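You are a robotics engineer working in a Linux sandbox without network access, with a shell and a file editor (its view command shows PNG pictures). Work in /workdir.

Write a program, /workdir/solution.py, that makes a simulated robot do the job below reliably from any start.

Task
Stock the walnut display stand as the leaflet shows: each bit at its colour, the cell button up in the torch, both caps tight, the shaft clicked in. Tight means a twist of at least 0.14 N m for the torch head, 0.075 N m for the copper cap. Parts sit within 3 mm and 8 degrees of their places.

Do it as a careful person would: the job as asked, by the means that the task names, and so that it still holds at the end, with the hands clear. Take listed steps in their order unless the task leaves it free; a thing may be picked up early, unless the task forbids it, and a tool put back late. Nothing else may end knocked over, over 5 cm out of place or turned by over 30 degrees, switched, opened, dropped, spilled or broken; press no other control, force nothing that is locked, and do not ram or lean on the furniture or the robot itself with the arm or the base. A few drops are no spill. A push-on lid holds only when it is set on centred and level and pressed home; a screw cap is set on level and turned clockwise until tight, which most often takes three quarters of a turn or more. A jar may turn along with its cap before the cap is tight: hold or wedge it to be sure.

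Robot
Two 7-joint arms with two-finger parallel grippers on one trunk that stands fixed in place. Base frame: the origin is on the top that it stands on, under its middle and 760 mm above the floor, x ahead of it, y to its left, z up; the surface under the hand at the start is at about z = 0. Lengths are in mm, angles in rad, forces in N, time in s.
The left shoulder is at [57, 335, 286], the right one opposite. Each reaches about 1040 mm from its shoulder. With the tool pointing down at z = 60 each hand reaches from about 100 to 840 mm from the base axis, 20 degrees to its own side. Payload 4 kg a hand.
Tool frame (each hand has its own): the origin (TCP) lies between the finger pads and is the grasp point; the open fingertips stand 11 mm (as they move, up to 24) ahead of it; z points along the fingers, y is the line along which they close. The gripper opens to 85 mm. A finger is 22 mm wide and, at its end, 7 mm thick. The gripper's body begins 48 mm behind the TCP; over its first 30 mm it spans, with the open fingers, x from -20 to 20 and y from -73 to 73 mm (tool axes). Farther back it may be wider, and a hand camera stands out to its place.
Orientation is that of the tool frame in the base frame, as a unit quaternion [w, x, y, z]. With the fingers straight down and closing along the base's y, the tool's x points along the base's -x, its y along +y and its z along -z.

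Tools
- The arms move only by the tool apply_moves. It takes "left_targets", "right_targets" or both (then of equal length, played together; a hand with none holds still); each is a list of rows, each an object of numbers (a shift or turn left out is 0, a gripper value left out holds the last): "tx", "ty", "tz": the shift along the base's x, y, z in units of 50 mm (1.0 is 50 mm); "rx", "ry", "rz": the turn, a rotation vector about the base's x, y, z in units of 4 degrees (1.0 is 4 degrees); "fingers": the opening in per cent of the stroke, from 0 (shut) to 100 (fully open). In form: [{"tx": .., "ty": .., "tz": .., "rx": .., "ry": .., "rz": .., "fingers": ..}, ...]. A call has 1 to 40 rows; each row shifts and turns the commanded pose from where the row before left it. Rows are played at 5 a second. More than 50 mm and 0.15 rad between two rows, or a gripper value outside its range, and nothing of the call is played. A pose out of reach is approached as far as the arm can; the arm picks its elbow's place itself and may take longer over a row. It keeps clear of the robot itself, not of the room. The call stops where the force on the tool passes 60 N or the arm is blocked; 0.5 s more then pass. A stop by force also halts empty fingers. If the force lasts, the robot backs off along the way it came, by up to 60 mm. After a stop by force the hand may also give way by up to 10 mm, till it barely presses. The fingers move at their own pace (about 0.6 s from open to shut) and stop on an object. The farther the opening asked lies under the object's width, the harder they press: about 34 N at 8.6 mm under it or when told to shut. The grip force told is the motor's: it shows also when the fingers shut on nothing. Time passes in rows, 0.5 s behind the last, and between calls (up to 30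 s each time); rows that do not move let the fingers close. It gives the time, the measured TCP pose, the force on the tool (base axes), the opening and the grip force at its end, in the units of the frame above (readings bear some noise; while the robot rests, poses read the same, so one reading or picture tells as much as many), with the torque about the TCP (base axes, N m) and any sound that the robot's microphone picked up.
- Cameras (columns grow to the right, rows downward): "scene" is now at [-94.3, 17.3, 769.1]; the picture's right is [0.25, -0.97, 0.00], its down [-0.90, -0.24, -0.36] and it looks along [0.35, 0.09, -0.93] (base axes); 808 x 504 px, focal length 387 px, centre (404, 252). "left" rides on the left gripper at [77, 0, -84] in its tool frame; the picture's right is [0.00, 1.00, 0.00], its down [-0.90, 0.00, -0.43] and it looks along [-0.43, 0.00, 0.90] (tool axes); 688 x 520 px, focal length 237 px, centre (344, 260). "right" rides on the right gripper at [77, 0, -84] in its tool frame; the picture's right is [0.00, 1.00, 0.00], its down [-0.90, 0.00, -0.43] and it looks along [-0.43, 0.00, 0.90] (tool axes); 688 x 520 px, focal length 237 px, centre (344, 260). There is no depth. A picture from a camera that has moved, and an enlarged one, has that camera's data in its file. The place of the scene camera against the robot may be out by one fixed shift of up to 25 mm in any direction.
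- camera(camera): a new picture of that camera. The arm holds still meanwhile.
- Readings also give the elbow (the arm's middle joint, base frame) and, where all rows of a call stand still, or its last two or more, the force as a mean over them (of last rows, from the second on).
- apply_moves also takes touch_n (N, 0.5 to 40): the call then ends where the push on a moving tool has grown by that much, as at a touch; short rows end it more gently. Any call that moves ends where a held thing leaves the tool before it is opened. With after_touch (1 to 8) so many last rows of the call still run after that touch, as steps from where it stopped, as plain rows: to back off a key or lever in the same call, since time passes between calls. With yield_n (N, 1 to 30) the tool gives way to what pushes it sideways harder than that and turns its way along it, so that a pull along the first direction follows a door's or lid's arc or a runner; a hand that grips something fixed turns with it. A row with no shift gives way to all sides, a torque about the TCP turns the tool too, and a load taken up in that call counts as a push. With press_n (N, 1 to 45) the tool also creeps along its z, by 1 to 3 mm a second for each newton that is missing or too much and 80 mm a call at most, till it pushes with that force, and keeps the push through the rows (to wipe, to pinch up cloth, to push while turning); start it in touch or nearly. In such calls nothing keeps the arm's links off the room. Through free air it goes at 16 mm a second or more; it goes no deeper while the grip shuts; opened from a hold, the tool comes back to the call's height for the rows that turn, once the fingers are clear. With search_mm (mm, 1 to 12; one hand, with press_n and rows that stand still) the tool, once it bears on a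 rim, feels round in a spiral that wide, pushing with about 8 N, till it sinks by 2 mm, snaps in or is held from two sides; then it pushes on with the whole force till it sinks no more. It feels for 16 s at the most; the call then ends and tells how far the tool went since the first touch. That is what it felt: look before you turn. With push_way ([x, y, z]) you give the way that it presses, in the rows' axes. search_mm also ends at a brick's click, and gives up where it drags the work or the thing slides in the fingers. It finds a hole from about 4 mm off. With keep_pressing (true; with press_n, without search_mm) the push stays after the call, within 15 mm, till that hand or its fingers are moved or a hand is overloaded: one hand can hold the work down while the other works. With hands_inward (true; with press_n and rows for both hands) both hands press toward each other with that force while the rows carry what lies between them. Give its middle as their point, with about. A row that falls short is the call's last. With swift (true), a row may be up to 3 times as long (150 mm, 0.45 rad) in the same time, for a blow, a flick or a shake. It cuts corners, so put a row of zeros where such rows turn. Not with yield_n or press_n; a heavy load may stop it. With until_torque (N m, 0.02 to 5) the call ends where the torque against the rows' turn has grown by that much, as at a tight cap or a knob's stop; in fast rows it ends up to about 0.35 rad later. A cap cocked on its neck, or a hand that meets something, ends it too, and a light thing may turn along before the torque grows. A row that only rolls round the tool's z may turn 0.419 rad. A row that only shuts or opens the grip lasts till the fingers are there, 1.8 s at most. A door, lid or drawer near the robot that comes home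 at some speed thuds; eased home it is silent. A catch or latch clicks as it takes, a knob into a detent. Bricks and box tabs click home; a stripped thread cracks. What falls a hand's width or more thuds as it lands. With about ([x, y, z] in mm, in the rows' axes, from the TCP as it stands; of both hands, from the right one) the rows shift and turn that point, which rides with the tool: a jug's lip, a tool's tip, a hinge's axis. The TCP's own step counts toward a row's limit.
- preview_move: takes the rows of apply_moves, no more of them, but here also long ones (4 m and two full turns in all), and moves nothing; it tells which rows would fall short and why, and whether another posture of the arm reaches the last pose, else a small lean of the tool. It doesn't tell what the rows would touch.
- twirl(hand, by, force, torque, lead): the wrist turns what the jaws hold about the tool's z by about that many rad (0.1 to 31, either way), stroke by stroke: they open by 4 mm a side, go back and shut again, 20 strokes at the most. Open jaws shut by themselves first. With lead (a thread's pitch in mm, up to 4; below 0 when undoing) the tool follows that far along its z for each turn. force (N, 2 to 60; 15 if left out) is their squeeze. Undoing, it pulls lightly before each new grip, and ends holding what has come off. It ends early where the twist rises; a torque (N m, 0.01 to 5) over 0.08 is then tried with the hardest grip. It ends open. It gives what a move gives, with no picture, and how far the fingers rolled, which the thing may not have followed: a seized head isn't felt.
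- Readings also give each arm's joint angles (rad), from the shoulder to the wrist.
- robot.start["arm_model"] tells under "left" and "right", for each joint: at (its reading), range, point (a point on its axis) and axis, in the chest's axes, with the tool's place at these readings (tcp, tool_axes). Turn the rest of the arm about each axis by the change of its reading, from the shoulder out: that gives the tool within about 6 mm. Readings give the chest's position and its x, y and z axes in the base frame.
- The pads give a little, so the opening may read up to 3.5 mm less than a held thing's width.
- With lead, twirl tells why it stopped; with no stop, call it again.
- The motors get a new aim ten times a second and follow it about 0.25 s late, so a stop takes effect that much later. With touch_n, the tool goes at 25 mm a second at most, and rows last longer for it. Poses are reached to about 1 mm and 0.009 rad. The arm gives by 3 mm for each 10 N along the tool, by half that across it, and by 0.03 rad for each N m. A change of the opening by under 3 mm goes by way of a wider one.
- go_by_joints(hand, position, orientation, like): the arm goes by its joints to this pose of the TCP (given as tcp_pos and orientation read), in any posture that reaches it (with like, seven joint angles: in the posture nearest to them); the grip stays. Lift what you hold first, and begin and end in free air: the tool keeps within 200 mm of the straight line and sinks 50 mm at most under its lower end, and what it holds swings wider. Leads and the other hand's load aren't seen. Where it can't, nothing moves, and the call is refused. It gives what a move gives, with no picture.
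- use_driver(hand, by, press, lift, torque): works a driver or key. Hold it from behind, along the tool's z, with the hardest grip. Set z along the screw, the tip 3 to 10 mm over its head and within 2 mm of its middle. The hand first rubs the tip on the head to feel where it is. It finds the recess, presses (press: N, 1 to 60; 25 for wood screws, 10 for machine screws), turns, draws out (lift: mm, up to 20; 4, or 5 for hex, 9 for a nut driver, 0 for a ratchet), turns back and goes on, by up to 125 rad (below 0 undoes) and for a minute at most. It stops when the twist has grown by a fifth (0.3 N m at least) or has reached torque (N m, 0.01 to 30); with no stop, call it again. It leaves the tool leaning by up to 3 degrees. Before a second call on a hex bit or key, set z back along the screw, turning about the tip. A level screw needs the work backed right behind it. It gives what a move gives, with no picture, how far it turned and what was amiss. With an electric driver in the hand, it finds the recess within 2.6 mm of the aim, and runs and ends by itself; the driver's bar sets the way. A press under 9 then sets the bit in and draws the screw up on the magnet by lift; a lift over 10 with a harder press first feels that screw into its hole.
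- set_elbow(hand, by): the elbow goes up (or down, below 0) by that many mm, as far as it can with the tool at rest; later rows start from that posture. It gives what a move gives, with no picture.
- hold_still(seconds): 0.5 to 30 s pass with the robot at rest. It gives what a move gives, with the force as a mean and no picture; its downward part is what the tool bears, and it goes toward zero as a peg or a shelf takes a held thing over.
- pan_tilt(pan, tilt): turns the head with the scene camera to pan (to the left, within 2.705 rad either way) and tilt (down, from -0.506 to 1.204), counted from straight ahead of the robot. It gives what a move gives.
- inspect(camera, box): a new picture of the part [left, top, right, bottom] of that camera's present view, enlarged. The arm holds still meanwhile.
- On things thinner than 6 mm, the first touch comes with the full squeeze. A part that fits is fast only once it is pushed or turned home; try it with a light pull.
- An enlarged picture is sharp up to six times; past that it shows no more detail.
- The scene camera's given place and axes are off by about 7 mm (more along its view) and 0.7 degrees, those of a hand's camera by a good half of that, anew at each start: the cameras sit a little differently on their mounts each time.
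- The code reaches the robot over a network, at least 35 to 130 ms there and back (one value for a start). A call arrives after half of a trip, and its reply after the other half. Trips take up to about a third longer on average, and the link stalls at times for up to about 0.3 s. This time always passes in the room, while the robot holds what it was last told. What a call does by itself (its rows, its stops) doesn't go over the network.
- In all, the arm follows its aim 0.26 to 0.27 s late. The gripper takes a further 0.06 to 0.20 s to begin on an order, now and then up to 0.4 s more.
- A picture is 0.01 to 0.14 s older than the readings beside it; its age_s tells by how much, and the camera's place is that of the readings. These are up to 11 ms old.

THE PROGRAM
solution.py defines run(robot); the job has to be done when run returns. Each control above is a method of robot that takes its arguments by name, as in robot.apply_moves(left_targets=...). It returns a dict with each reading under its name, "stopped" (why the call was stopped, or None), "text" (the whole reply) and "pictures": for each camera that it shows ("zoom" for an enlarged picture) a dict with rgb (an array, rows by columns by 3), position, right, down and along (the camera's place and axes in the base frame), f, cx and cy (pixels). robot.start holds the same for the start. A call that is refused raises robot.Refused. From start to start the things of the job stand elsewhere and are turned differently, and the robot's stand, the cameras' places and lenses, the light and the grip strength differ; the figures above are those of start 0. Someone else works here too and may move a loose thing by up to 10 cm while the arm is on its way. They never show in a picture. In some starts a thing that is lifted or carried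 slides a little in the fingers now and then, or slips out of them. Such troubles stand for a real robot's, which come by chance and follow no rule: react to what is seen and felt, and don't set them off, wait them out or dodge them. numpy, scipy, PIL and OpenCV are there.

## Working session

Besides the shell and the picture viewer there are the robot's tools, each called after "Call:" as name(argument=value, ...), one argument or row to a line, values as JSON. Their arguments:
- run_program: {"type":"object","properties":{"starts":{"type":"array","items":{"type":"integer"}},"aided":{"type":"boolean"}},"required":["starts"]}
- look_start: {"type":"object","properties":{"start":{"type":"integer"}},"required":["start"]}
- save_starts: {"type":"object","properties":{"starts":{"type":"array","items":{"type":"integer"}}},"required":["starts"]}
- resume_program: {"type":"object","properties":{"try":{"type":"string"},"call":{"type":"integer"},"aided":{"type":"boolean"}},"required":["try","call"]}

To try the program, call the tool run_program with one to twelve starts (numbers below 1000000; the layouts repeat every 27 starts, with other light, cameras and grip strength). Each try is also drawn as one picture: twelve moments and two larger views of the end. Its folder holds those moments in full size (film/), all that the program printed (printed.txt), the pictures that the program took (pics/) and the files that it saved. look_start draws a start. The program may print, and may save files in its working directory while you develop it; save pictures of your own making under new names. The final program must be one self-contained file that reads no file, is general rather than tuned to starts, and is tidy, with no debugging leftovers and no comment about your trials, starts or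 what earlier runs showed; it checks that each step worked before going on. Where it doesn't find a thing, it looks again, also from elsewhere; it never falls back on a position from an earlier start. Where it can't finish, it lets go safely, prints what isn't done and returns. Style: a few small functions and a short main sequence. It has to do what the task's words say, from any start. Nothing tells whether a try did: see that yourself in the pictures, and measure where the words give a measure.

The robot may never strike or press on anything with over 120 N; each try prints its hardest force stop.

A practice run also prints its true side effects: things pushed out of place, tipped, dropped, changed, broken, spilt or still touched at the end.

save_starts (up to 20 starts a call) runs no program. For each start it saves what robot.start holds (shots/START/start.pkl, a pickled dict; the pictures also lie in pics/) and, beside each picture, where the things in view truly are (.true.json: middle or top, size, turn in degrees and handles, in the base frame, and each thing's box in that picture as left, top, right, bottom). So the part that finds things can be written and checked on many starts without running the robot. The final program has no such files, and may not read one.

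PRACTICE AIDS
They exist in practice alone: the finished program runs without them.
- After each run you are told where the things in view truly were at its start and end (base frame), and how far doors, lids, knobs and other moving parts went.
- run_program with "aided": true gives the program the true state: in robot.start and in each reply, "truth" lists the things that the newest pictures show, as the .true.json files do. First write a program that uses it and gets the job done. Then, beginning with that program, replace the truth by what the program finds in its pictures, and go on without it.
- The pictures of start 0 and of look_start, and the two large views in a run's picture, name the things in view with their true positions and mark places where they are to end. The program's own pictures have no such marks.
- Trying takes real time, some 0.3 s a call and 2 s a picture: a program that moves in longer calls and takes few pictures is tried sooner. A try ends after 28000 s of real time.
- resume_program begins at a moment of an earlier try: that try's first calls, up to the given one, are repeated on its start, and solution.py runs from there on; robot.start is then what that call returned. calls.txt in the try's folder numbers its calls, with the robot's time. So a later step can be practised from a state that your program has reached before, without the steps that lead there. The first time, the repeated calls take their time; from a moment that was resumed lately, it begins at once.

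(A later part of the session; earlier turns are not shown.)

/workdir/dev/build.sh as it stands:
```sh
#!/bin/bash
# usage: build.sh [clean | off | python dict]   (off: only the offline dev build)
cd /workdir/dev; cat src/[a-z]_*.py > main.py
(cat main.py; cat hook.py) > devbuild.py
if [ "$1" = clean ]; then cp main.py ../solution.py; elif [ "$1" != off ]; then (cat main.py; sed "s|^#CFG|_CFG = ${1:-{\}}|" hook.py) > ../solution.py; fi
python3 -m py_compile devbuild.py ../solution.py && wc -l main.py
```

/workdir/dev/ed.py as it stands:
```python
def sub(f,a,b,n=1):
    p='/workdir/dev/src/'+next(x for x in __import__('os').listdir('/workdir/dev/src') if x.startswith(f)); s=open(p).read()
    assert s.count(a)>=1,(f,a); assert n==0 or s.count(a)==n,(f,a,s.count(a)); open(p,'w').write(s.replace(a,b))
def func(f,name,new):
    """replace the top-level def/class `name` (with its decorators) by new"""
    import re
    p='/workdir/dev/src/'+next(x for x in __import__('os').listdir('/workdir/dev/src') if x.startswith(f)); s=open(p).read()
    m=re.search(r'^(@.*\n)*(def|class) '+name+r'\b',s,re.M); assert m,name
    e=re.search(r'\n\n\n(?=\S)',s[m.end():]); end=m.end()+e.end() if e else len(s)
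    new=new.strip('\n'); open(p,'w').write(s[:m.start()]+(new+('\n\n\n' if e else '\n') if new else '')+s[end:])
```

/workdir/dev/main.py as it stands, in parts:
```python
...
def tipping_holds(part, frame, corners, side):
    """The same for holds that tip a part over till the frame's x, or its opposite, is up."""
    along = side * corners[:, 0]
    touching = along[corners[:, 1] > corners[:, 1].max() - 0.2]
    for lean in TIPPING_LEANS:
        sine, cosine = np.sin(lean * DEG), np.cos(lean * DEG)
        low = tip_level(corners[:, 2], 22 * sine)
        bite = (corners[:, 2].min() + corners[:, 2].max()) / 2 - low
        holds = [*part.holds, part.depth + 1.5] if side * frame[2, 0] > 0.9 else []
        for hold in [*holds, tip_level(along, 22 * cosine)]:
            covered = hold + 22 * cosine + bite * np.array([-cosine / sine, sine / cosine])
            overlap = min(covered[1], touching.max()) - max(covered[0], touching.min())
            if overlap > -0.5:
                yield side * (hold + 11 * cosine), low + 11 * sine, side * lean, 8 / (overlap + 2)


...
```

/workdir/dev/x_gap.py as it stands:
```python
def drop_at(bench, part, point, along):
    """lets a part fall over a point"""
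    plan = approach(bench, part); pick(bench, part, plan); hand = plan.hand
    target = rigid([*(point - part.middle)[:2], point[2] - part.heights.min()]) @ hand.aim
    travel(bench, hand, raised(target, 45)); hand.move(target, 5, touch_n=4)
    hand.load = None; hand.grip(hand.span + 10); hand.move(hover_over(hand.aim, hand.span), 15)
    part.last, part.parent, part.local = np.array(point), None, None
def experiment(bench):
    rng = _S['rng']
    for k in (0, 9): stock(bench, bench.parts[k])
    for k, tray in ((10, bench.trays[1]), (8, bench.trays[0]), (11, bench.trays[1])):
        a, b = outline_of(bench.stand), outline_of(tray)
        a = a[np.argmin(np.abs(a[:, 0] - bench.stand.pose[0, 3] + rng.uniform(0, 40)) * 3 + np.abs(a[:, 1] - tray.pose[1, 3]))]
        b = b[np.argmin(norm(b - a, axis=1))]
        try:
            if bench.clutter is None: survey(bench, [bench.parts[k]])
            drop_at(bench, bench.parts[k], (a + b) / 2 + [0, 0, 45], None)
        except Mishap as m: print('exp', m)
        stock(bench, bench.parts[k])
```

```bash
cd /workdir/dev; cp bak/solution031.py ../solution.py; cp -r src bak/src039; grep "settle\|plan_move\|PRINT\|=====\|VETO\|insert" ../runs/039_start204/log.txt | sed 's/  */ /g; s/ [0-9.]*s$//' | cut -c1-175 | tail -n 38
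```

```text
[167 340.1] ===== pry bar
[189 401.4] settle pry bar None (268.9,-164.5,3.0 z>179 t90.0 r90) TRUE off [ 0.94 -0.48 0. ] tilt 90 yaw -91.0
[192 411.5] settle pry bar None (268.8,-163.6,3.0 z>179 t90.0 r90) TRUE off [0.78 0.33 0. ] tilt 90 yaw -91.0
[195 429.0] plan_move pry bar left cost 75.1 pick(171.2,-161.8,25.2 y-1.1 t180.0) put(126.2,-3.8,25.2 y-60.0 t180.0) span 16.0 to None drop 0
[211 471.5] plan_move pry bar right cost 22.2 pick(150.8,-46.3,25.8 z>-60 t135.0 r0) put(358.6,-305.1,53.5 z>-180 t135.0 r180) span 16.0 to beige tray drop 0
[217 480.6] plan_move pry bar left cost 13.9 pick(160.5,-62.2,27.1 z>120 t145.0 r0) put(283.5,-113.5,79.0 z>5 t125.0 r180) span 16.0 to stand drop 0
[229 506.1] insert pry bar True off [ 0.71 -0.46 5.28] depth 22
[234 509.3] plan_move orange bit left cost 3.8 pick(267.3,192.5,50.5 z>-156 t165.0 r0) put(237.6,64.9,74.5 z>95 t165.0 r0) span 6.4 to bit rail drop 0
[245 527.2] ===== orange bit
[270 586.6] settle orange bit None (257.6,128.0,13.6 z>-4 t105.4 r52) TRUE off [0.6 1.28 3.99] tilt 90 yaw 88.0
[273 599.6] settle orange bit None (254.7,128.2,13.6 z>-4 t105.4 r52) TRUE off [-2.27 1.36 3.99] tilt 90 yaw 88.0
[273 599.6] plan_move none
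[279 646.5] PRINT orange bit: the grey tray had to be drawn aside
[299 703.6] settle orange bit None (254.7,128.1,13.6 z>-5 t105.4 r52) TRUE off [-2.23 1.17 3.99] tilt 90 yaw 88.0
[299 703.6] plan_move none
[299 703.6] PRINT orange bit: the orange bit is where no hand can get at it
[322 795.3] settle orange bit None (255.5,127.0,3.2 z>-3 t90.0 r90) TRUE off [-0.57 0.54 0.18] tilt 90 yaw 88.0
[325 806.0] settle orange bit None (255.4,127.1,3.7 z>-2 t90.0 r120) TRUE off [-0.58 1.14 0.67] tilt 90 yaw 88.0
[325 806.0] plan_move none
[330 855.7] PRINT orange bit: the orange bit had to be pushed clear
[353 916.3] settle orange bit None (255.7,127.0,3.2 z>-3 t90.0 r-150) TRUE off [-0.35 0.76 0.18] tilt 90 yaw 88.0
[356 927.5] settle orange bit None (255.8,127.4,3.7 z>-3 t90.0 r-120) TRUE off [-0.25 1.08 0.67] tilt 90 yaw 88.0
[356 927.5] plan_move none
[361 980.7] PRINT orange bit: the orange bit had to be pushed clear
[384 1038.3] settle orange bit None (120.9,123.5,3.2 z>2 t90.0 r-150) TRUE off [-0.09 0.37 0.18] tilt 90 yaw 92.0
[387 1048.3] settle orange bit None (120.8,123.2,3.2 z>2 t90.0 r-150) TRUE off [-0.22 0.04 0.18] tilt 90 yaw 92.0
[389 1048.3] plan_move orange bit left cost 15.9 pick(162.8,124.6,27.2 z>-178 t145.0 r-0) put(251.6,49.3,71.1 z>126 t125.0 r180) span 7.3 to bit rail drop 0
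[396 1066.0] PRINT orange bit: the orange bit slipped out of the fingers
[418 1137.5] settle orange bit None (115.8,129.6,3.2 z>8 t90.0 r30) TRUE off [-0.48 0.18 0.18] tilt 90 yaw 98.0
[421 1146.9] settle orange bit None (115.3,130.0,3.2 z>8 t90.0 r30) TRUE off [-0.92 0.52 0.18] tilt 90 yaw 98.0
[424 1154.7] plan_move orange bit right cost 15.5 pick(157.0,135.9,27.2 z>-172 t145.0 r-0) put(251.6,49.3,71.1 z>125 t125.0 r180) span 7.3 to bit rail drop 0
[432 1171.8] PRINT orange bit: the orange bit was missed by the fingers
[453 1233.9] settle orange bit None (107.1,103.6,3.2 z>-2 t90.0 r150) TRUE off [ 0.12 -0.31 0.18] tilt 90 yaw 88.0
[456 1243.3] settle orange bit None (107.3,103.6,3.2 z>-2 t90.0 r150) TRUE off [ 0.25 -0.41 0.18] tilt 90 yaw 88.0
[458 1243.3] plan_move orange bit left cost 25.7 pick(132.3,95.9,24.2 z>88 t165.0 r-0) put(166.7,-104.7,24.2 z>180 t165.0 r0) span 49.3 to None drop 0
[476 1308.7] plan_move orange bit right cost 12.0 pick(160.0,-85.9,26.0 z>-90 t135.0 r-0) put(255.0,54.5,73.1 z>140 t135.0 r180) span 7.3 to bit rail drop 0
[487 1332.3] insert orange bit True off [ 0.15 0.61 -6.45] depth 13
[490 1335.2] ===== token
```

```bash
cd /workdir/dev; python3 - <<'E'
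from ed import *
sub('d','''                yield side * (hold + 11 * cosine), low + 11 * sine, side * lean, 8 / (overlap + 2)
''','''                cost = 8 / (overlap + 2) + 2 * max(3 - overlap, 0)
                yield side * (hold + 11 * cosine), low + 11 * sine, side * lean, cost
''')
E
./build.sh off; (python3 t4.py 3 6 17 > /tmp/a.txt &); python3 t4.py 21 20 24 > /tmp/b.txt; sleep 15; cat /tmp/a.txt /tmp/b.txt; grep -h "^\(3\|6\|17\|21\|20\|24\) " /tmp/t4?_old.txt
```

```text
2186 main.py
3 r0 r25/65[20] r42 r0 r28 r15 l0 r15 r15 r0 r0 l28 l28 l15 l15 l15 l0 l15 9
6 r0 l28 r35/55[24]>[ 320 -470]u0>r15 l15 l0 l15 l15 r0 r15 r0 l28 l28 l28 l28 l28 l15 l0 l0 39
17 l15 l28 r0 r15 r15 r15 l15 l0 l0 l42[20]>[320 460]u0>l15 l28 l28 l28 l28 l28 l15 l0 l0 14
21 r15 l15 r42[39]>[ 240 -470]u1>r55/35[16] r28 r28 r15 l15 l0 l0 r15[15] l28 l28 l28 l28 l28 l15 l0 l15 34
20 r0 l28 l15 l15 l15 l28 l28 l15 l0 l42[25]>[ 320 -235]u0>r0 l56[13] l42[13] l28 l28 l28 l28 r15 r15 15
24 l0 l15 r15 r0 r15 r15 l15 l15 r0 l42[25]>[320 455]u0>l0 l28 l42 r0 r15 r0 r0 l15 r15 13
3 r0 r25/65[20] r42 r0 r28 r15 l0 r15 r15 r0 r0 l28 l28 l15 l15 l15 l0 l15 12
6 r0 l28 r35/55[24]>[ 320 -470]u0>r15 l15 l0 l15 l15 r0 r15 r0 l28 l28 l28 l28 l28 l15 l0 l0 75
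17 l15 l28 r0 r15 r15 r15 l15 l0 l0 l42[20]>[320 460]u0>l15 l28 l28 l28 l28 l28 l15 l0 l0 21
20 r0 l28 l15 l15 l15 l28 l28 l15 l0 l42[25]>[ 320 -235]u0>r0 l56[13] l42[13] l28 l28 l28 l28 r15 r15 29
21 r15 l15 r42[40]>[ 240 -470]u1>r55/35[16] r28 r28 r15 l15 l0 l0 r15[15] l28 l28 l28 l28 l28 l15 l0 l15 68
24 l0 l15 r15 r0 r15 r15 l15 l15 r0 l42[25]>[320 455]u0>l0 l28 l42 r0 r15 r0 r0 l15 r15 24
```

```bash
cd /workdir/dev; ./build.sh "{'maxbad':9,'drop':3,'seed':23,'among':[0,1,2,3,4,5,6,7,8,9,16,17],'only':[0,1,2,3,4,5,6,7,8,9,16,17]}"
```

```text
2186 main.py
```

Call:
run_program(
  starts=[189,192,195,199,200,205,206,208,209,210,212,213],
  aided=true,
)

```text
start 189: the program ran to its end; ended at 1481 s after 644 calls; force stops 0; side effects: none; picture: runs/040_start189/film.png
truly, at the start (base frame, mm): walnut display stand middle [248.0, 17.0, 16.0], turned -93.0 degrees; torch barrel middle [329.0, -155.0, 41.0], turned -90.0 degrees; driver handle middle [313.0, 297.0, 44.0], turned -80.0 degrees; copper capsule middle [247.0, -290.0, 26.0], turned 109.0 degrees; pocket pen middle [315.0, -227.0, 65.0], turned -90.0 degrees; mini pry bar middle [335.0, -255.0, 55.0], turned -90.0 degrees; purple cell middle [477.0, -236.0, 33.0], turned 121.0 degrees; bit rail middle [198.0, 244.0, 27.0], turned -80.0 degrees; long red bit middle [238.0, 251.0, 30.0], turned -80.0 degrees; long orange bit middle [283.0, 217.0, 30.0], turned -80.0 degrees; long yellow bit middle [268.0, 299.0, 30.0], turned -80.0 degrees; long green bit middle [231.0, 293.0, 30.0], turned -80.0 degrees; long blue bit middle [275.0, 258.0, 30.0], turned -80.0 degrees; long white bit middle [245.0, 210.0, 30.0], turned -80.0 degrees; brass compass middle [217.0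, -171.0, 28.0], turned -90.0 degrees; brass token middle [215.0, -242.0, 23.0], turned -90.0 degrees
truly, at the end (base frame, mm): walnut display stand middle [248.0, 17.0, 16.0], turned -93.0 degrees; torch barrel middle [281.0, 117.0, 46.0], turned -95.0 degrees; driver handle middle [278.0, 66.0, 49.0], turned -153.0 degrees; copper capsule middle [276.0, 15.0, 36.0], turned 22.0 degrees; pocket pen middle [274.0, -33.0, 70.0], turned -43.0 degrees; mini pry bar middle [271.0, -85.0, 60.0], turned -93.0 degrees; bit rail middle [223.0, 72.0, 34.0], turned -93.0 degrees; long red bit middle [238.0, 251.0, 30.0], turned -80.0 degrees; long orange bit middle [283.0, 217.0, 30.0], turned -80.0 degrees; long yellow bit middle [268.0, 299.0, 30.0], turned -80.0 degrees; long green bit middle [231.0, 293.0, 30.0], turned -80.0 degrees; long blue bit middle [275.0, 258.0, 30.0], turned -80.0 degrees; long white bit middle [245.0, 210.0, 30.0], turned -80.0 degrees; brass compass middle [219.0, -29.0, 35.0], turned -93.0 degrees; brass token middle [215.0, -85.0, 40.0], turned -93.0 degrees; torch head middle [281.0, 117.0, 89.0], turned -108.0 degrees
409s copper cap: the copper cap was missed by the fingers
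486s copper cap: the copper cap was missed by the fingers
563s copper cap: the copper cap was missed by the fingers
644s copper cap: the copper cap was missed by the fingers
736s copper cap: the copper cap was missed by the fingers
822s copper cap: the copper cap was missed by the fingers
1034s torch head: the torch head is not where it was

start 192: the program ran to its end; ended at 1336 s after 546 calls; force stops 0; side effects: none; picture: runs/040_start192/film.png
truly, at the start (base frame, mm): walnut display stand middle [186.0, -81.0, 16.0], turned -95.0 degrees; torch barrel middle [307.0, -58.0, 36.0], turned -167.0 degrees; driver handle middle [372.0, 197.0, 11.0], turned 51.0 degrees; copper capsule middle [185.0, -390.0, 26.0], turned -118.0 degrees; pocket pen middle [315.0, -327.0, 65.0], turned -90.0 degrees; mini pry bar middle [335.0, -355.0, 55.0], turned -90.0 degrees; purple cell middle [408.0, -303.0, 33.0], turned -98.0 degrees; bit rail middle [197.0, 145.0, 27.0], turned -82.0 degrees; long red bit middle [237.0, 150.0, 30.0], turned -82.0 degrees; long orange bit middle [280.0, 114.0, 30.0], turned -82.0 degrees; long yellow bit middle [269.0, 197.0, 30.0], turned -82.0 degrees; long green bit middle [232.0, 192.0, 30.0], turned -82.0 degrees; long blue bit middle [275.0, 155.0, 30.0], turned -82.0 degrees; long white bit middle [243.0, 109.0, 30.0], turned -82.0 degrees; brass compass middle [217.0, -271.0, 28.0], turned -90.0 degrees; brass token middle [215.0, -342.0, 23.0], turned -90.0 degrees
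truly, at the end (base frame, mm): walnut display stand middle [186.0, -81.0, 16.0], turned -95.0 degrees; torch barrel middle [223.0, 19.0, 46.0], turned -157.0 degrees; driver handle middle [219.0, -34.0, 49.0], turned -95.0 degrees; copper capsule middle [213.0, -83.0, 36.0], turned -159.0 degrees; pocket pen middle [212.0, -129.0, 70.0], turned -20.0 degrees; mini pry bar middle [205.0, -182.0, 60.0], turned -95.0 degrees; purple cell middle [223.0, 18.0, 48.0], turned -52.0 degrees; bit rail middle [164.0, -25.0, 34.0], turned -95.0 degrees; long red bit middle [236.0, 150.0, 30.0], turned -82.0 degrees; long orange bit middle [280.0, 114.0, 30.0], turned -82.0 degrees; long yellow bit middle [268.0, 197.0, 30.0], turned -82.0 degrees; long green bit middle [231.0, 192.0, 30.0], turned -82.0 degrees; long blue bit middle [274.0, 155.0, 30.0], turned -82.0 degrees; long white bit middle [242.0, 109.0, 30.0], turned -82.0 degrees; brass compass middle [154.0, -127.0, 35.0], turned -103.0 degrees; brass token middle [149.0, -180.0, 40.0], turned -95.0 degrees
304s driver handle: the driver handle was missed by the fingers

start 195: the program ran to its end; ended at 1184 s after 483 calls; force stops 0; side effects: none; picture: runs/040_start195/film.png
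truly, at the start (base frame, mm): walnut display stand middle [260.0, 78.0, 16.0], turned -99.0 degrees; torch barrel middle [400.0, -178.0, 36.0], turned -88.0 degrees; driver handle middle [498.0, 349.0, 39.0], turned -54.0 degrees; copper capsule middle [156.0, -191.0, 9.0], turned -114.0 degrees; pocket pen middle [315.0, -177.0, 65.0], turned -90.0 degrees; mini pry bar middle [335.0, -205.0, 55.0], turned -89.0 degrees; purple cell middle [433.0, -137.0, 33.0], turned 6.0 degrees; bit rail middle [188.0, 307.0, 27.0], turned -89.0 degrees; long red bit middle [229.0, 307.0, 30.0], turned -89.0 degrees; long orange bit middle [268.0, 266.0, 30.0], turned -89.0 degrees; long yellow bit middle [266.0, 350.0, 30.0], turned -89.0 degrees; long green bit middle [228.0, 349.0, 30.0], turned -89.0 degrees; long blue bit middle [267.0, 308.0, 30.0], turned -89.0 degrees; long white bit middle [230.0, 265.0, 30.0], turned -89.0 degrees; brass compass middle [217.0, -121.0, 28.0], turned -90.0 degrees; brass token middle [215.0, -191.0, 23.0], turned -90.0 degrees
truly, at the end (base frame, mm): walnut display stand middle [260.0, 78.0, 16.0], turned -99.0 degrees; torch barrel middle [303.0, 174.0, 46.0], turned -42.0 degrees; driver handle middle [295.0, 123.0, 49.0], turned 141.0 degrees; copper capsule middle [287.0, 74.0, 36.0], turned 77.0 degrees; pocket pen middle [279.0, 27.0, 70.0], turned 116.0 degrees; mini pry bar middle [271.0, -24.0, 60.0], turned -99.0 degrees; purple cell middle [303.0, 175.0, 48.0], turned 7.0 degrees; bit rail middle [242.0, 135.0, 34.0], turned -99.0 degrees; long red bit middle [236.0, 344.0, 30.0], turned -99.0 degrees; long orange bit middle [267.0, 296.0, 30.0], turned -99.0 degrees; long yellow bit middle [281.0, 379.0, 30.0],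 turned -100.0 degrees; long green bit middle [243.0, 385.0, 30.0], turned -99.0 degrees; long blue bit middle [274.0, 338.0, 30.0], turned -100.0 degrees; long white bit middle [230.0, 302.0, 30.0], turned -99.0 degrees; brass compass middle [226.0, 36.0, 35.0], turned -99.0 degrees; brass token middle [216.0, -20.0, 40.0], turned -99.0 degrees
267s copper capsule: the left hand cannot get there
918s bit rail: the bit rail had to be pushed clear
1016s bit rail: the bit rail had to be pushed clear

start 199: the program ran to its end; ended at 516 s after 227 calls; force stops 0; side effects: none; picture: runs/040_start199/film.png
truly, at the start (base frame, mm): walnut display stand middle [237.0, 39.0, 16.0], turned -82.0 degrees; torch barrel middle [348.0, -94.0, 36.0], turned 108.0 degrees; driver handle middle [440.0, 309.0, 39.0], turned 18.0 degrees; copper capsule middle [294.0, -288.0, 26.0], turned -146.0 degrees; pocket pen middle [315.0, -227.0, 65.0], turned -90.0 degrees; mini pry bar middle [335.0, -255.0, 55.0], turned -90.0 degrees; purple cell middle [331.0, -195.0, 38.0], turned -90.0 degrees; bit rail middle [210.0, 275.0, 27.0], turned -90.0 degrees; long red bit middle [251.0, 275.0, 30.0], turned -90.0 degrees; long orange bit middle [289.0, 233.0, 30.0], turned -90.0 degrees; long yellow bit middle [289.0, 317.0, 30.0], turned -90.0 degrees; long green bit middle [251.0, 317.0, 30.0], turned -90.0 degrees; long blue bit middle [289.0, 275.0, 30.0], turned -90.0 degrees; long white bit middle [251.0, 233.0, 30.0], turned -90.0 degrees; brass compass middle [217.0, -171.0, 28.0], turned -90.0 degrees; brass token middle [215.0, -242.0, 23.0], turned -90.0 degrees
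truly, at the end (base frame, mm): walnut display stand middle [237.0, 39.0, 16.0], turned -82.0 degrees; torch barrel middle [347.0, -93.0, 36.0], turned 112.0 degrees; driver handle middle [258.0, 92.0, 49.0], turned 158.0 degrees; copper capsule middle [264.0, 43.0, 36.0], turned -83.0 degrees; pocket pen middle [315.0, -227.0, 65.0], turned -90.0 degrees; mini pry bar middle [335.0, -255.0, 55.0], turned -90.0 degrees; purple cell middle [331.0, -195.0, 38.0], turned -90.0 degrees; bit rail middle [210.0, 275.0, 27.0], turned -90.0 degrees; long red bit middle [251.0, 275.0, 30.0], turned -90.0 degrees; long orange bit middle [289.0, 233.0, 30.0], turned -90.0 degrees; long yellow bit middle [289.0, 317.0, 30.0], turned -90.0 degrees; long green bit middle [251.0, 317.0, 30.0], turned -90.0 degrees; long blue bit middle [289.0, 275.0, 30.0], turned -90.0 degrees; long white bit middle [251.0, 233.0, 30.0], turned -90.0 degrees; brass compass middle [217.0, -171.0, 28.0], turned -90.0 degrees; brass token middle [215.0, -242.0, 23.0], turned -90.0 degrees
205s Not seen so far: torch barrel
231s Not seen so far: torch barrel
357s Not seen so far: torch barrel
ValueError('matmul: Input operand 0 does not have enough dimensions (has 0, gufunc core with signature (n?,k),(k,m?)->(n?,m?) requires 1)')

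start 200: the program ran to its end; ended at 1307 s after 436 calls; force stops 0; side effects: none; picture: runs/040_start200/film.png
truly, at the start (base frame, mm): walnut display stand middle [184.0, -23.0, 16.0], turned -101.0 degrees; torch barrel middle [327.0, -247.0, 36.0], turned 30.0 degrees; driver handle middle [416.0, 255.0, 39.0], turned 26.0 degrees; copper capsule middle [219.0, -301.0, 31.0], turned -90.0 degrees; pocket pen middle [265.0, -277.0, 65.0], turned -90.0 degrees; mini pry bar middle [285.0, -305.0, 55.0], turned -90.0 degrees; purple cell middle [373.0, -285.0, 33.0], turned 104.0 degrees; bit rail middle [142.0, 224.0, 27.0], turned -87.0 degrees; long red bit middle [183.0, 227.0, 30.0], turned -87.0 degrees; long orange bit middle [223.0, 187.0, 30.0], turned -87.0 degrees; long yellow bit middle [219.0, 270.0, 30.0], turned -87.0 degrees; long green bit middle [181.0, 268.0, 30.0], turned -87.0 degrees; long blue bit middle [221.0, 228.0, 30.0], turned -87.0 degrees; long white bit middle [185.0, 185.0, 30.0], turned -87.0 degrees; brass compass middle [167.0, -221.0, 28.0], turned -90.0 degrees; torch head middle [223.0, -209.0, 34.0], turned -90.0 degrees
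truly, at the end (base frame, mm): walnut display stand middle [184.0, -23.0, 16.0], turned -101.0 degrees; torch barrel middle [230.0, 72.0, 46.0], turned 19.0 degrees; driver handle middle [221.0, 21.0, 49.0], turned -162.0 degrees; copper capsule middle [211.0, -28.0, 36.0], turned 134.0 degrees; pocket pen middle [265.0, -276.0, 65.0], turned -90.0 degrees; mini pry bar middle [284.0, -304.0, 55.0], turned -90.0 degrees; purple cell middle [230.0, 72.0, 48.0], turned 149.0 degrees; bit rail middle [142.0, 224.0, 27.0], turned -87.0 degrees; long red bit middle [183.0, 227.0, 30.0], turned -87.0 degrees; long orange bit middle [223.0, 187.0, 30.0], turned -87.0 degrees; long yellow bit middle [219.0, 270.0, 30.0], turned -87.0 degrees; long green bit middle [181.0, 268.0, 30.0], turned -87.0 degrees; long blue bit middle [221.0, 228.0, 30.0], turned -87.0 degrees; long white bit middle [185.0, 185.0, 30.0], turned -87.0 degrees; brass compass middle [167.0, -219.0, 28.0], turned -90.0 degrees; brass token middle [164.0, -289.0, 23.0], turned -90.0 degrees
562s torch head: the torch head is where no hand can get at it
661s torch head: the torch head is where no hand can get at it
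763s torch head: the torch head is where no hand can get at it
860s torch head: the torch head is where no hand can get at it
950s Not seen so far: torch head
976s Not seen so far: torch head
1112s torch head: the torch head is where no hand can get at it
1205s torch head: the torch head is where no hand can get at it
1307s torch head: the torch head is where no hand can get at it
RuntimeError('too many mishaps')

start 205: the program ran to its end; ended at 1035 s after 465 calls; force stops 0; side effects: none; picture: runs/040_start205/film.png
truly, at the start (base frame, mm): walnut display stand middle [231.0, 24.0, 16.0], turned -92.0 degrees; torch barrel middle [279.0, -155.0, 41.0], turned -90.0 degrees; driver handle middle [408.0, 295.0, 39.0], turned -13.0 degrees; copper capsule middle [131.0, -364.0, 26.0], turned -55.0 degrees; pocket pen middle [265.0, -227.0, 65.0], turned -90.0 degrees; mini pry bar middle [285.0, -255.0, 55.0], turned -90.0 degrees; purple cell middle [443.0, -214.0, 33.0], turned 72.0 degrees; bit rail middle [160.0, 261.0, 27.0], turned -90.0 degrees; long orange bit middle [239.0, 219.0, 30.0], turned -90.0 degrees; long yellow bit middle [239.0, 303.0, 30.0], turned -90.0 degrees; long green bit middle [201.0, 303.0, 30.0], turned -90.0 degrees; long blue bit middle [239.0, 261.0, 30.0], turned -90.0 degrees; brass compass middle [167.0, -171.0, 28.0], turned -90.0 degrees; brass token middle [165.0, -242.0, 23.0], turned -90.0 degrees; torch head middle [223.0, -159.0, 34.0], turned -90.0 degrees; extension shaft middle [283.0, 231.0, 36.0], turned -90.0 degrees
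truly, at the end (base frame, mm): walnut display stand middle [231.0, 24.0, 16.0], turned -92.0 degrees; torch barrel middle [263.0, 124.0, 46.0], turned -155.0 degrees; driver handle middle [261.0, 72.0, 49.0], turned 87.0 degrees; pocket pen middle [257.0, -26.0, 70.0], turned 173.0 degrees; mini pry bar middle [255.0, -78.0, 60.0], turned -92.0 degrees; long orange bit middle [239.0, 219.0, 30.0], turned -90.0 degrees; long yellow bit middle [239.0, 303.0, 30.0], turned -90.0 degrees; long green bit middle [201.0, 303.0, 30.0], turned -90.0 degrees; long blue bit middle [239.0, 261.0, 30.0], turned -90.0 degrees; brass compass middle [202.0, -23.0, 35.0], turned -92.0 degrees; brass token middle [199.0, -77.0, 40.0], turned -92.0 degrees; extension shaft middle [261.0, 72.0, 104.0], turned -94.0 degrees; beige foam insert middle [223.0, -205.0, 10.0], turned -90.0 degrees; display leaflet middle [425.0, 50.0, 133.0], turned -90.0 degrees; cross screwdriver middle [254.0, -335.0, 11.0], turned 3.0 degrees; tin lid middle [420.0, -550.0, 57.0], turned -90.0 degrees
349s copper cap: the copper cap was missed by the fingers

start 206: the program ran to its end; ended at 1318 s after 534 calls; force stops 0; side effects: none; picture: runs/040_start206/film.png
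truly, at the start (base frame, mm): walnut display stand middle [227.0, 69.0, 16.0], turned -85.0 degrees; torch barrel middle [279.0, -105.0, 41.0], turned -90.0 degrees; driver handle middle [398.0, 360.0, 39.0], turned 100.0 degrees; copper capsule middle [374.0, -214.0, 26.0], turned -153.0 degrees; pocket pen middle [265.0, -177.0, 65.0], turned -90.0 degrees; mini pry bar middle [285.0, -205.0, 55.0], turned -90.0 degrees; purple cell middle [281.0, -145.0, 38.0], turned -90.0 degrees; bit rail middle [165.0, 334.0, 27.0], turned -91.0 degrees; long red bit middle [206.0, 333.0, 30.0], turned -91.0 degrees; long orange bit middle [243.0, 291.0, 30.0], turned -91.0 degrees; long yellow bit middle [244.0, 375.0, 30.0], turned -91.0 degrees; long green bit middle [206.0, 375.0, 30.0], turned -91.0 degrees; long blue bit middle [244.0, 333.0, 30.0], turned -91.0 degrees; long white bit middle [205.0, 291.0, 30.0], turned -91.0 degrees; brass compass middle [167.0, -121.0, 28.0], turned -90.0 degrees; brass token middle [165.0, -192.0, 23.0], turned -90.0 degrees
truly, at the end (base frame, mm): walnut display stand middle [227.0, 69.0, 16.0], turned -85.0 degrees; driver handle middle [250.0, 122.0, 49.0], turned -25.0 degrees; copper capsule middle [255.0, 71.0, 36.0], turned 149.0 degrees; pocket pen middle [259.0, 22.0, 70.0], turned -96.0 degrees; mini pry bar middle [263.0, -29.0, 60.0], turned -85.0 degrees; bit rail middle [196.0, 120.0, 34.0], turned -85.0 degrees; long red bit middle [205.0, 334.0, 30.0], turned -91.0 degrees; long yellow bit middle [243.0, 375.0, 30.0], turned -91.0 degrees; long green bit middle [205.0, 376.0, 30.0], turned -91.0 degrees; long blue bit middle [243.0, 333.0, 30.0], turned -91.0 degrees; long white bit middle [205.0, 292.0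, 30.0], turned -91.0 degrees; brass compass middle [204.0, 19.0, 35.0], turned -85.0 degrees; brass token middle [209.0, -36.0, 40.0], turned -86.0 degrees; copper cap middle [255.0, 71.0, 63.0], turned 137.0 degrees; beige foam insert middle [212.0, -178.0, 10.0], turned -95.0 degrees; display leaflet middle [425.0, 100.0, 133.0], turned -90.0 degrees
338s driver handle: the driver handle does not go in
584s copper cap: the beige tray had to be drawn aside
1190s bit rail: the left hand cannot get there

start 208: the program ran to its end; ended at 992 s after 453 calls; force stops 0; side effects: none; picture: runs/040_start208/film.png
truly, at the start (base frame, mm): walnut display stand middle [213.0, -57.0, 16.0], turned -82.0 degrees; torch barrel middle [272.0, -255.0, 41.0], turned -89.0 degrees; driver handle middle [324.0, 204.0, 39.0], turned 128.0 degrees; copper capsule middle [426.0, -352.0, 26.0], turned 145.0 degrees; pocket pen middle [259.0, -327.0, 65.0], turned -89.0 degrees; mini pry bar middle [280.0, -355.0, 55.0], turned -89.0 degrees; purple cell middle [275.0, -295.0, 38.0], turned -89.0 degrees; bit rail middle [150.0, 170.0, 27.0], turned -90.0 degrees; long red bit middle [191.0, 171.0, 30.0], turned -90.0 degrees; long orange bit middle [230.0, 129.0, 30.0], turned -90.0 degrees; long yellow bit middle [229.0, 213.0, 30.0], turned -90.0 degrees; long green bit middle [191.0, 213.0, 30.0], turned -90.0 degrees; long blue bit middle [229.0, 171.0, 30.0], turned -90.0 degrees; long white bit middle [192.0, 129.0, 30.0], turned -90.0 degrees; brass compass middle [160.0, -273.0, 28.0], turned -89.0 degrees; brass token middle [159.0, -343.0, 23.0], turned -89.0 degrees
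truly, at the end (base frame, mm): walnut display stand middle [213.0, -57.0, 16.0], turned -82.0 degrees; torch barrel middle [226.0, 48.0, 46.0], turned -85.0 degrees; driver handle middle [234.0, -3.0, 49.0], turned 38.0 degrees; copper capsule middle [241.0, -53.0, 36.0], turned 152.0 degrees; pocket pen middle [247.0, -101.0, 70.0], turned -29.0 degrees; mini pry bar middle [255.0, -152.0, 60.0], turned -82.0 degrees; purple cell middle [226.0, 48.0, 48.0], turned -63.0 degrees; bit rail middle [179.0, -8.0, 34.0], turned -82.0 degrees; long red bit middle [191.0, 171.0, 30.0], turned -90.0 degrees; long orange bit middle [230.0, 129.0, 30.0], turned -90.0 degrees; long yellow bit middle [229.0, 213.0, 30.0], turned -90.0 degrees; long green bit middle [191.0, 213.0, 30.0], turned -90.0 degrees; long blue bit middle [229.0, 171.0, 30.0], turned -90.0 degrees; long white bit middle [192.0, 129.0, 30.0], turned -90.0 degrees; brass compass middle [192.0, -109.0, 35.0], turned -77.0 degrees; brass token middle [201.0, -162.0, 40.0], turned -82.0 degrees

start 209: the program ran to its end; ended at 1052 s after 455 calls; force stops 0; side effects: none; picture: runs/040_start209/film.png
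truly, at the start (base frame, mm): walnut display stand middle [194.0, 151.0, 16.0], turned -92.0 degrees; torch barrel middle [279.0, -55.0, 41.0], turned -90.0 degrees; driver handle middle [283.0, 407.0, 44.0], turned -90.0 degrees; copper capsule middle [135.0, -231.0, 26.0], turned -170.0 degrees; pocket pen middle [265.0, -127.0, 65.0], turned -90.0 degrees; mini pry bar middle [285.0, -155.0, 55.0], turned -90.0 degrees; purple cell middle [388.0, -109.0, 33.0], turned 11.0 degrees; bit rail middle [160.0, 375.0, 27.0], turned -90.0 degrees; long red bit middle [201.0, 375.0, 30.0], turned -90.0 degrees; long orange bit middle [239.0, 333.0, 30.0], turned -90.0 degrees; long yellow bit middle [239.0, 417.0, 30.0], turned -90.0 degrees; long green bit middle [201.0, 417.0, 30.0], turned -90.0 degrees; long blue bit middle [239.0, 375.0, 30.0], turned -90.0 degrees; long white bit middle [201.0, 333.0, 30.0], turned -90.0 degrees; brass compass middle [167.0, -71.0, 28.0], turned -90.0 degrees; brass token middle [165.0, -142.0, 23.0], turned -90.0 degrees
truly, at the end (base frame, mm): walnut display stand middle [194.0, 151.0, 16.0], turned -92.0 degrees; torch barrel middle [226.0, 252.0, 46.0], turned -94.0 degrees; driver handle middle [224.0, 200.0, 49.0], turned -153.0 degrees; copper capsule middle [222.0, 150.0, 36.0], turned 84.0 degrees; pocket pen middle [220.0, 102.0, 70.0], turned -93.0 degrees; mini pry bar middle [217.0, 50.0, 60.0], turned -93.0 degrees; bit rail middle [169.0, 206.0, 34.0], turned -92.0 degrees; long red bit middle [201.0, 375.0, 30.0], turned -90.0 degrees; long orange bit middle [239.0, 333.0, 30.0], turned -90.0 degrees; long yellow bit middle [239.0, 417.0, 30.0], turned -90.0 degrees; long green bit middle [201.0, 417.0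, 30.0], turned -90.0 degrees; long blue bit middle [239.0, 375.0, 30.0], turned -90.0 degrees; long white bit middle [201.0, 333.0, 30.0], turned -90.0 degrees; brass compass middle [164.0, 105.0, 35.0], turned -93.0 degrees; brass token middle [163.0, 49.0, 40.0], turned -93.0 degrees; torch head middle [226.0, 252.0, 89.0], turned -140.0 degrees

start 210: the program ran to its end; ended at 509 s after 201 calls; force stops 0; side effects: gs capsule on the floor; pencil was pushed out of place; picture: runs/040_start210/film.png
truly, at the start (base frame, mm): walnut display stand middle [183.0, 34.0, 16.0], turned -69.0 degrees; torch barrel middle [279.0, -155.0, 41.0], turned -90.0 degrees; driver handle middle [324.0, 310.0, 39.0], turned -104.0 degrees; copper capsule middle [103.0, -270.0, 9.0], turned 100.0 degrees; pocket pen middle [265.0, -227.0, 65.0], turned -90.0 degrees; mini pry bar middle [285.0, -255.0, 55.0], turned -90.0 degrees; purple cell middle [452.0, -195.0, 33.0], turned 86.0 degrees; bit rail middle [150.0, 283.0, 27.0], turned -91.0 degrees; long orange bit middle [229.0, 240.0, 30.0], turned -91.0 degrees; brass compass middle [167.0, -171.0, 28.0], turned -90.0 degrees; torch head middle [223.0, -159.0, 34.0], turned -90.0 degrees; extension shaft middle [273.0, 251.0, 36.0], turned -91.0 degrees; copper cap middle [219.0, -207.0, 28.0], turned -90.0 degrees; threadlocker cap middle [535.0, -280.0, 67.0], turned -80.0 degrees; display leaflet middle [425.0, 50.0, 133.0], turned -90.0 degrees; threadlocker stick middle [535.0, -280.0, 34.0], turned -80.0 degrees
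truly, at the end (base frame, mm): walnut display stand middle [183.0, 34.0, 16.0], turned -69.0 degrees; torch barrel middle [173.0, 140.0, 46.0], turned -69.0 degrees; driver handle middle [192.0, 91.0, 49.0], turned 171.0 degrees; copper capsule middle [72.0, -1431.0, -751.0], turned 168.0 degrees; pocket pen middle [265.0, -227.0, 65.0], turned -90.0 degrees; purple cell middle [173.0, 140.0, 48.0], turned 131.0 degrees; bit rail middle [150.0, 283.0, 27.0], turned -91.0 degrees; long red bit middle [191.0, 282.0, 30.0], turned -91.0 degrees; long orange bit middle [229.0, 240.0, 30.0], turned -91.0 degrees; long yellow bit middle [230.0, 324.0, 30.0], turned -91.0 degrees; long green bit middle [192.0, 324.0, 30.0], turned -91.0 degrees; long blue bit middle [229.0, 282.0, 30.0], turned -91.0 degrees; long white bit middle [191.0, 240.0, 30.0], turned -91.0 degrees; brass compass middle [167.0, -171.0, 28.0], turned -90.0 degrees; torch head middle [223.0, -159.0, 34.0], turned -90.0 degrees; extension shaft middle [273.0, 251.0, 36.0], turned -91.0 degrees
truly, parts that move: calliper slide slides from 0 (shut) to 100 (open) mm: -0 at the start, -0 to -0 on the way, -0 at the end
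308s Not seen so far: copper capsule
340s Not seen so far: copper capsule
466s Not seen so far: copper capsule
ValueError('matmul: Input operand 0 does not have enough dimensions (has 0, gufunc core with signature (n?,k),(k,m?)->(n?,m?) requires 1)')

start 212: the program ran to its end; ended at 1093 s after 474 calls; force stops 0; side effects: none; picture: runs/040_start212/film.png
truly, at the start (base frame, mm): walnut display stand middle [190.0, -13.0, 16.0], turned 68.0 degrees; torch barrel middle [329.0, -205.0, 41.0], turned -90.0 degrees; driver handle middle [333.0, 257.0, 44.0], turned -90.0 degrees; copper capsule middle [269.0, -301.0, 31.0], turned -90.0 degrees; pocket pen middle [315.0, -277.0, 65.0], turned -90.0 degrees; mini pry bar middle [335.0, -305.0, 55.0], turned -90.0 degrees; purple cell middle [368.0, -236.0, 33.0], turned 95.0 degrees; bit rail middle [210.0, 225.0, 27.0], turned -90.0 degrees; long red bit middle [251.0, 225.0, 30.0], turned -90.0 degrees; long orange bit middle [289.0, 183.0, 30.0], turned -90.0 degrees; long yellow bit middle [289.0, 267.0, 30.0], turned -90.0 degrees; long green bit middle [251.0, 267.0, 30.0], turned -90.0 degrees; long blue bit middle [289.0, 225.0, 30.0], turned -90.0 degrees; long white bit middle [251.0, 183.0, 30.0], turned -90.0 degrees; brass compass middle [217.0, -221.0, 28.0], turned -90.0 degrees; brass token middle [215.0, -292.0, 23.0], turned -90.0 degrees
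truly, at the end (base frame, mm): walnut display stand middle [190.0, -13.0, 16.0], turned 68.0 degrees; torch barrel middle [125.0, -97.0, 46.0], turned -54.0 degrees; driver handle middle [146.0, -49.0, 49.0], turned 7.0 degrees; copper capsule middle [164.0, -3.0, 36.0], turned 123.0 degrees; pocket pen middle [180.0, 40.0, 70.0], turned -37.0 degrees; mini pry bar middle [202.0, 89.0, 60.0], turned -112.0 degrees; purple cell middle [126.0, -97.0, 48.0], turned 140.0 degrees; bit rail middle [195.0, -73.0, 34.0], turned 68.0 degrees; long red bit middle [251.0, 225.0, 30.0], turned -90.0 degrees; long orange bit middle [289.0, 183.0, 30.0], turned -90.0 degrees; long yellow bit middle [289.0, 267.0, 30.0], turned -90.0 degrees; long green bit middle [251.0, 267.0, 30.0], turned -90.0 degrees; long blue bit middle [289.0, 225.0, 30.0], turned -90.0 degrees; long white bit middle [251.0, 183.0, 30.0], turned -90.0 degrees; brass compass middle [234.0, 21.0, 35.0], turned 68.0 degrees; brass token middle [255.0, 72.0, 40.0], turned 68.0 degrees
473s torch head: the torch head was missed by the fingers

start 213: the program ran to its end; ended at 1061 s after 459 calls; force stops 0; side effects: none; picture: runs/040_start213/film.png
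truly, at the start (base frame, mm): walnut display stand middle [158.0, 90.0, 16.0], turned 73.0 degrees; torch barrel middle [284.0, 15.0, 36.0], turned -66.0 degrees; driver handle middle [440.0, 373.0, 39.0], turned -177.0 degrees; copper capsule middle [219.0, -201.0, 31.0], turned -90.0 degrees; pocket pen middle [265.0, -177.0, 65.0], turned -90.0 degrees; mini pry bar middle [285.0, -205.0, 55.0], turned -90.0 degrees; purple cell middle [359.0, -157.0, 33.0], turned 81.0 degrees; bit rail middle [160.0, 325.0, 27.0], turned -90.0 degrees; long red bit middle [201.0, 325.0, 30.0], turned -90.0 degrees; long orange bit middle [239.0, 283.0, 30.0], turned -90.0 degrees; long yellow bit middle [239.0, 367.0, 30.0], turned -90.0 degrees; long green bit middle [201.0, 367.0, 30.0], turned -90.0 degrees; long blue bit middle [239.0, 325.0, 30.0], turned -90.0 degrees; long white bit middle [201.0, 283.0, 30.0], turned -90.0 degrees; brass compass middle [167.0, -121.0, 28.0], turned -90.0 degrees; brass token middle [165.0, -192.0, 23.0], turned -90.0 degrees
truly, at the end (base frame, mm): walnut display stand middle [158.0, 90.0, 16.0], turned 73.0 degrees; torch barrel middle [101.0, 1.0, 46.0], turned 130.0 degrees; driver handle middle [117.0, 50.0, 49.0], turned -48.0 degrees; copper capsule middle [132.0, 98.0, 36.0], turned -112.0 degrees; pocket pen middle [146.0, 144.0, 70.0], turned -48.0 degrees; mini pry bar middle [161.0, 193.0, 60.0], turned 73.0 degrees; bit rail middle [168.0, 31.0, 34.0], turned 73.0 degrees; long red bit middle [201.0, 325.0, 30.0], turned -90.0 degrees; long orange bit middle [239.0, 283.0, 30.0], turned -90.0 degrees; long yellow bit middle [239.0, 367.0, 30.0], turned -90.0 degrees; long green bit middle [201.0, 367.0, 30.0],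 turned -90.0 degrees; long blue bit middle [239.0, 325.0, 30.0], turned -90.0 degrees; long white bit middle [201.0, 283.0, 30.0], turned -90.0 degrees; brass compass middle [197.0, 127.0, 35.0], turned 72.0 degrees; brass token middle [215.0, 181.0, 40.0], turned 72.0 degrees; torch head middle [101.0, 1.0, 89.0], turned -70.0 degrees
```

```bash
cd /workdir/dev; cp bak/solution031.py ../solution.py
cat > lk <<'E'
#!/bin/bash
# key lines: lk run from to
grep "settle\|plan_move\|PRINT\|=====\|VETO\|insert\|FORCED$4" /workdir/runs/$1/log.txt | awk -v a=$2 -v b=$3 '{n=substr($0,2,3)+0; if(n>=a&&n<=b) print}' | sed 's/  */ /g; s/ [0-9.]*s$//; s/^\[ *\([0-9]*\) [0-9.]*\]/\1/' | cut -c1-165
E
chmod +x lk; ./lk 040_start189 130 370; ./lk 040_start200 170 260;  ./lk 040_start210 90 125
```

```text
140 insert copper capsule True off [-0.21 -0.28 0.12] depth 22
143 ===== cell
145 plan_move cell right cost 3.5 pick(477.3,-236.8,58.3 y-31.8 t180.0) put(282.2,117.7,107.3 y12.5 t180.0) span 18.0 to torch barrel drop 34
156 insert cell True off [-0.72 -0.36 -1.64] depth 32
159 ===== copper cap
161 plan_move copper cap right cost 5.2 pick(268.7,-202.2,48.2 z>-90 t165.0 r0) put(278.1,19.6,87.5 z>-108 t165.0 r0) span 20.0 to copper capsule drop 0
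168 FORCED DROP
170 PRINT copper cap: the copper cap slipped out of the fingers
192 settle copper cap None (281.4,-192.4,19.0 y-58.2 t0.0)
195 settle copper cap None (282.0,-191.6,19.0 y-55.0 t0.0)
198 plan_move copper cap left cost 5.8 pick(282.0,-191.6,46.2 y95.0 t180.0) put(276.3,14.7,85.5 y87.1 t180.0) span 20.0 to copper capsule drop 0
204 PRINT copper cap: the copper cap was missed by the fingers
226 settle copper cap None (281.4,-192.2,19.0 y-54.2 t0.0)
229 settle copper cap None (281.9,-191.9,19.0 y-55.9 t0.0)
231 plan_move copper cap right cost 5.8 pick(280.2,-186.9,48.2 z>-71 t165.0 r0) put(276.8,19.9,87.5 z>-93 t165.0 r0) span 20.0 to copper capsule drop 0
238 PRINT copper cap: the copper cap was missed by the fingers
260 settle copper cap None (281.5,-192.2,19.0 y-65.7 t0.0)
263 settle copper cap None (281.9,-191.5,19.0 y-75.4 t0.0)
265 plan_move copper cap right cost 6.4 pick(281.9,-191.5,46.2 y-90.4 t180.0) put(276.4,14.6,85.5 y-92.8 t180.0) span 20.0 to copper capsule drop 0
271 PRINT copper cap: the copper cap was missed by the fingers
293 settle copper cap None (281.6,-192.2,19.0 y-64.0 t0.0)
296 settle copper cap None (282.0,-191.7,19.0 y-64.6 t0.0)
298 plan_move copper cap right cost 6.8 pick(282.0,-191.7,46.2 y100.4 t180.0) put(276.5,14.4,85.5 y117.2 t180.0) span 20.0 to copper capsule drop 0
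304 PRINT copper cap: the copper cap was missed by the fingers
326 settle copper cap None (281.5,-192.3,19.0 y-66.8 t0.0)
329 settle copper cap None (281.7,-191.6,19.0 y-66.7 t0.0)
332 plan_move copper cap left cost 8.0 pick(281.7,-191.6,46.2 y-51.7 t180.0) put(276.5,14.5,85.5 y-47.8 t180.0) span 20.0 to copper capsule drop 0
338 PRINT copper cap: the copper cap was missed by the fingers
360 settle copper cap None (281.6,-192.2,19.0 y-59.2 t0.0)
363 settle copper cap None (281.9,-191.6,19.0 y-58.5 t0.0)
366 plan_move copper cap left cost 6.8 pick(281.9,-191.6,46.2 y121.5 t180.0) put(276.5,14.6,85.5 y117.2 t180.0) span 20.0 to copper capsule drop 0
201 ===== torch head
203 plan_move torch head left cost 5.0 pick(222.8,-207.2,49.6 y14.8 t180.0) put(230.8,72.1,109.0 y19.8 t180.0) span 30.0 to torch barrel drop 0
210 FORCED DROP
212 PRINT torch head: the torch head slipped out of the fingers
234 settle torch head None (251.3,47.8,47.0 z>-156 t90.0 r72) TRUE off [-3.19 -2.08 -0.02] tilt 90 yaw -66.0
237 settle torch head None (228.3,37.6,47.0 z>24 t90.0 r108) TRUE off [ 0.79 -0.36 -0.02] tilt 90 yaw -66.0
237 plan_move none
237 PRINT torch head: the torch head is where no hand can get at it
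260 settle torch head None (227.6,37.6,48.3 z>24 t94.2 r159) TRUE off [ 0.08 -0.42 0.26] tilt 90 yaw -66.0
90 ===== copper capsule
93 plan_move copper capsule right cost 64.6 pick(125.8,-266.7,27.0 z>-171 t138.0 r-180) put(335.0,-481.5,27.0 z>30 t138.0 r180) span 19.6 to None drop 0
100 FORCED DROP
102 PRINT copper capsule: the copper capsule slipped out of the fingers
```

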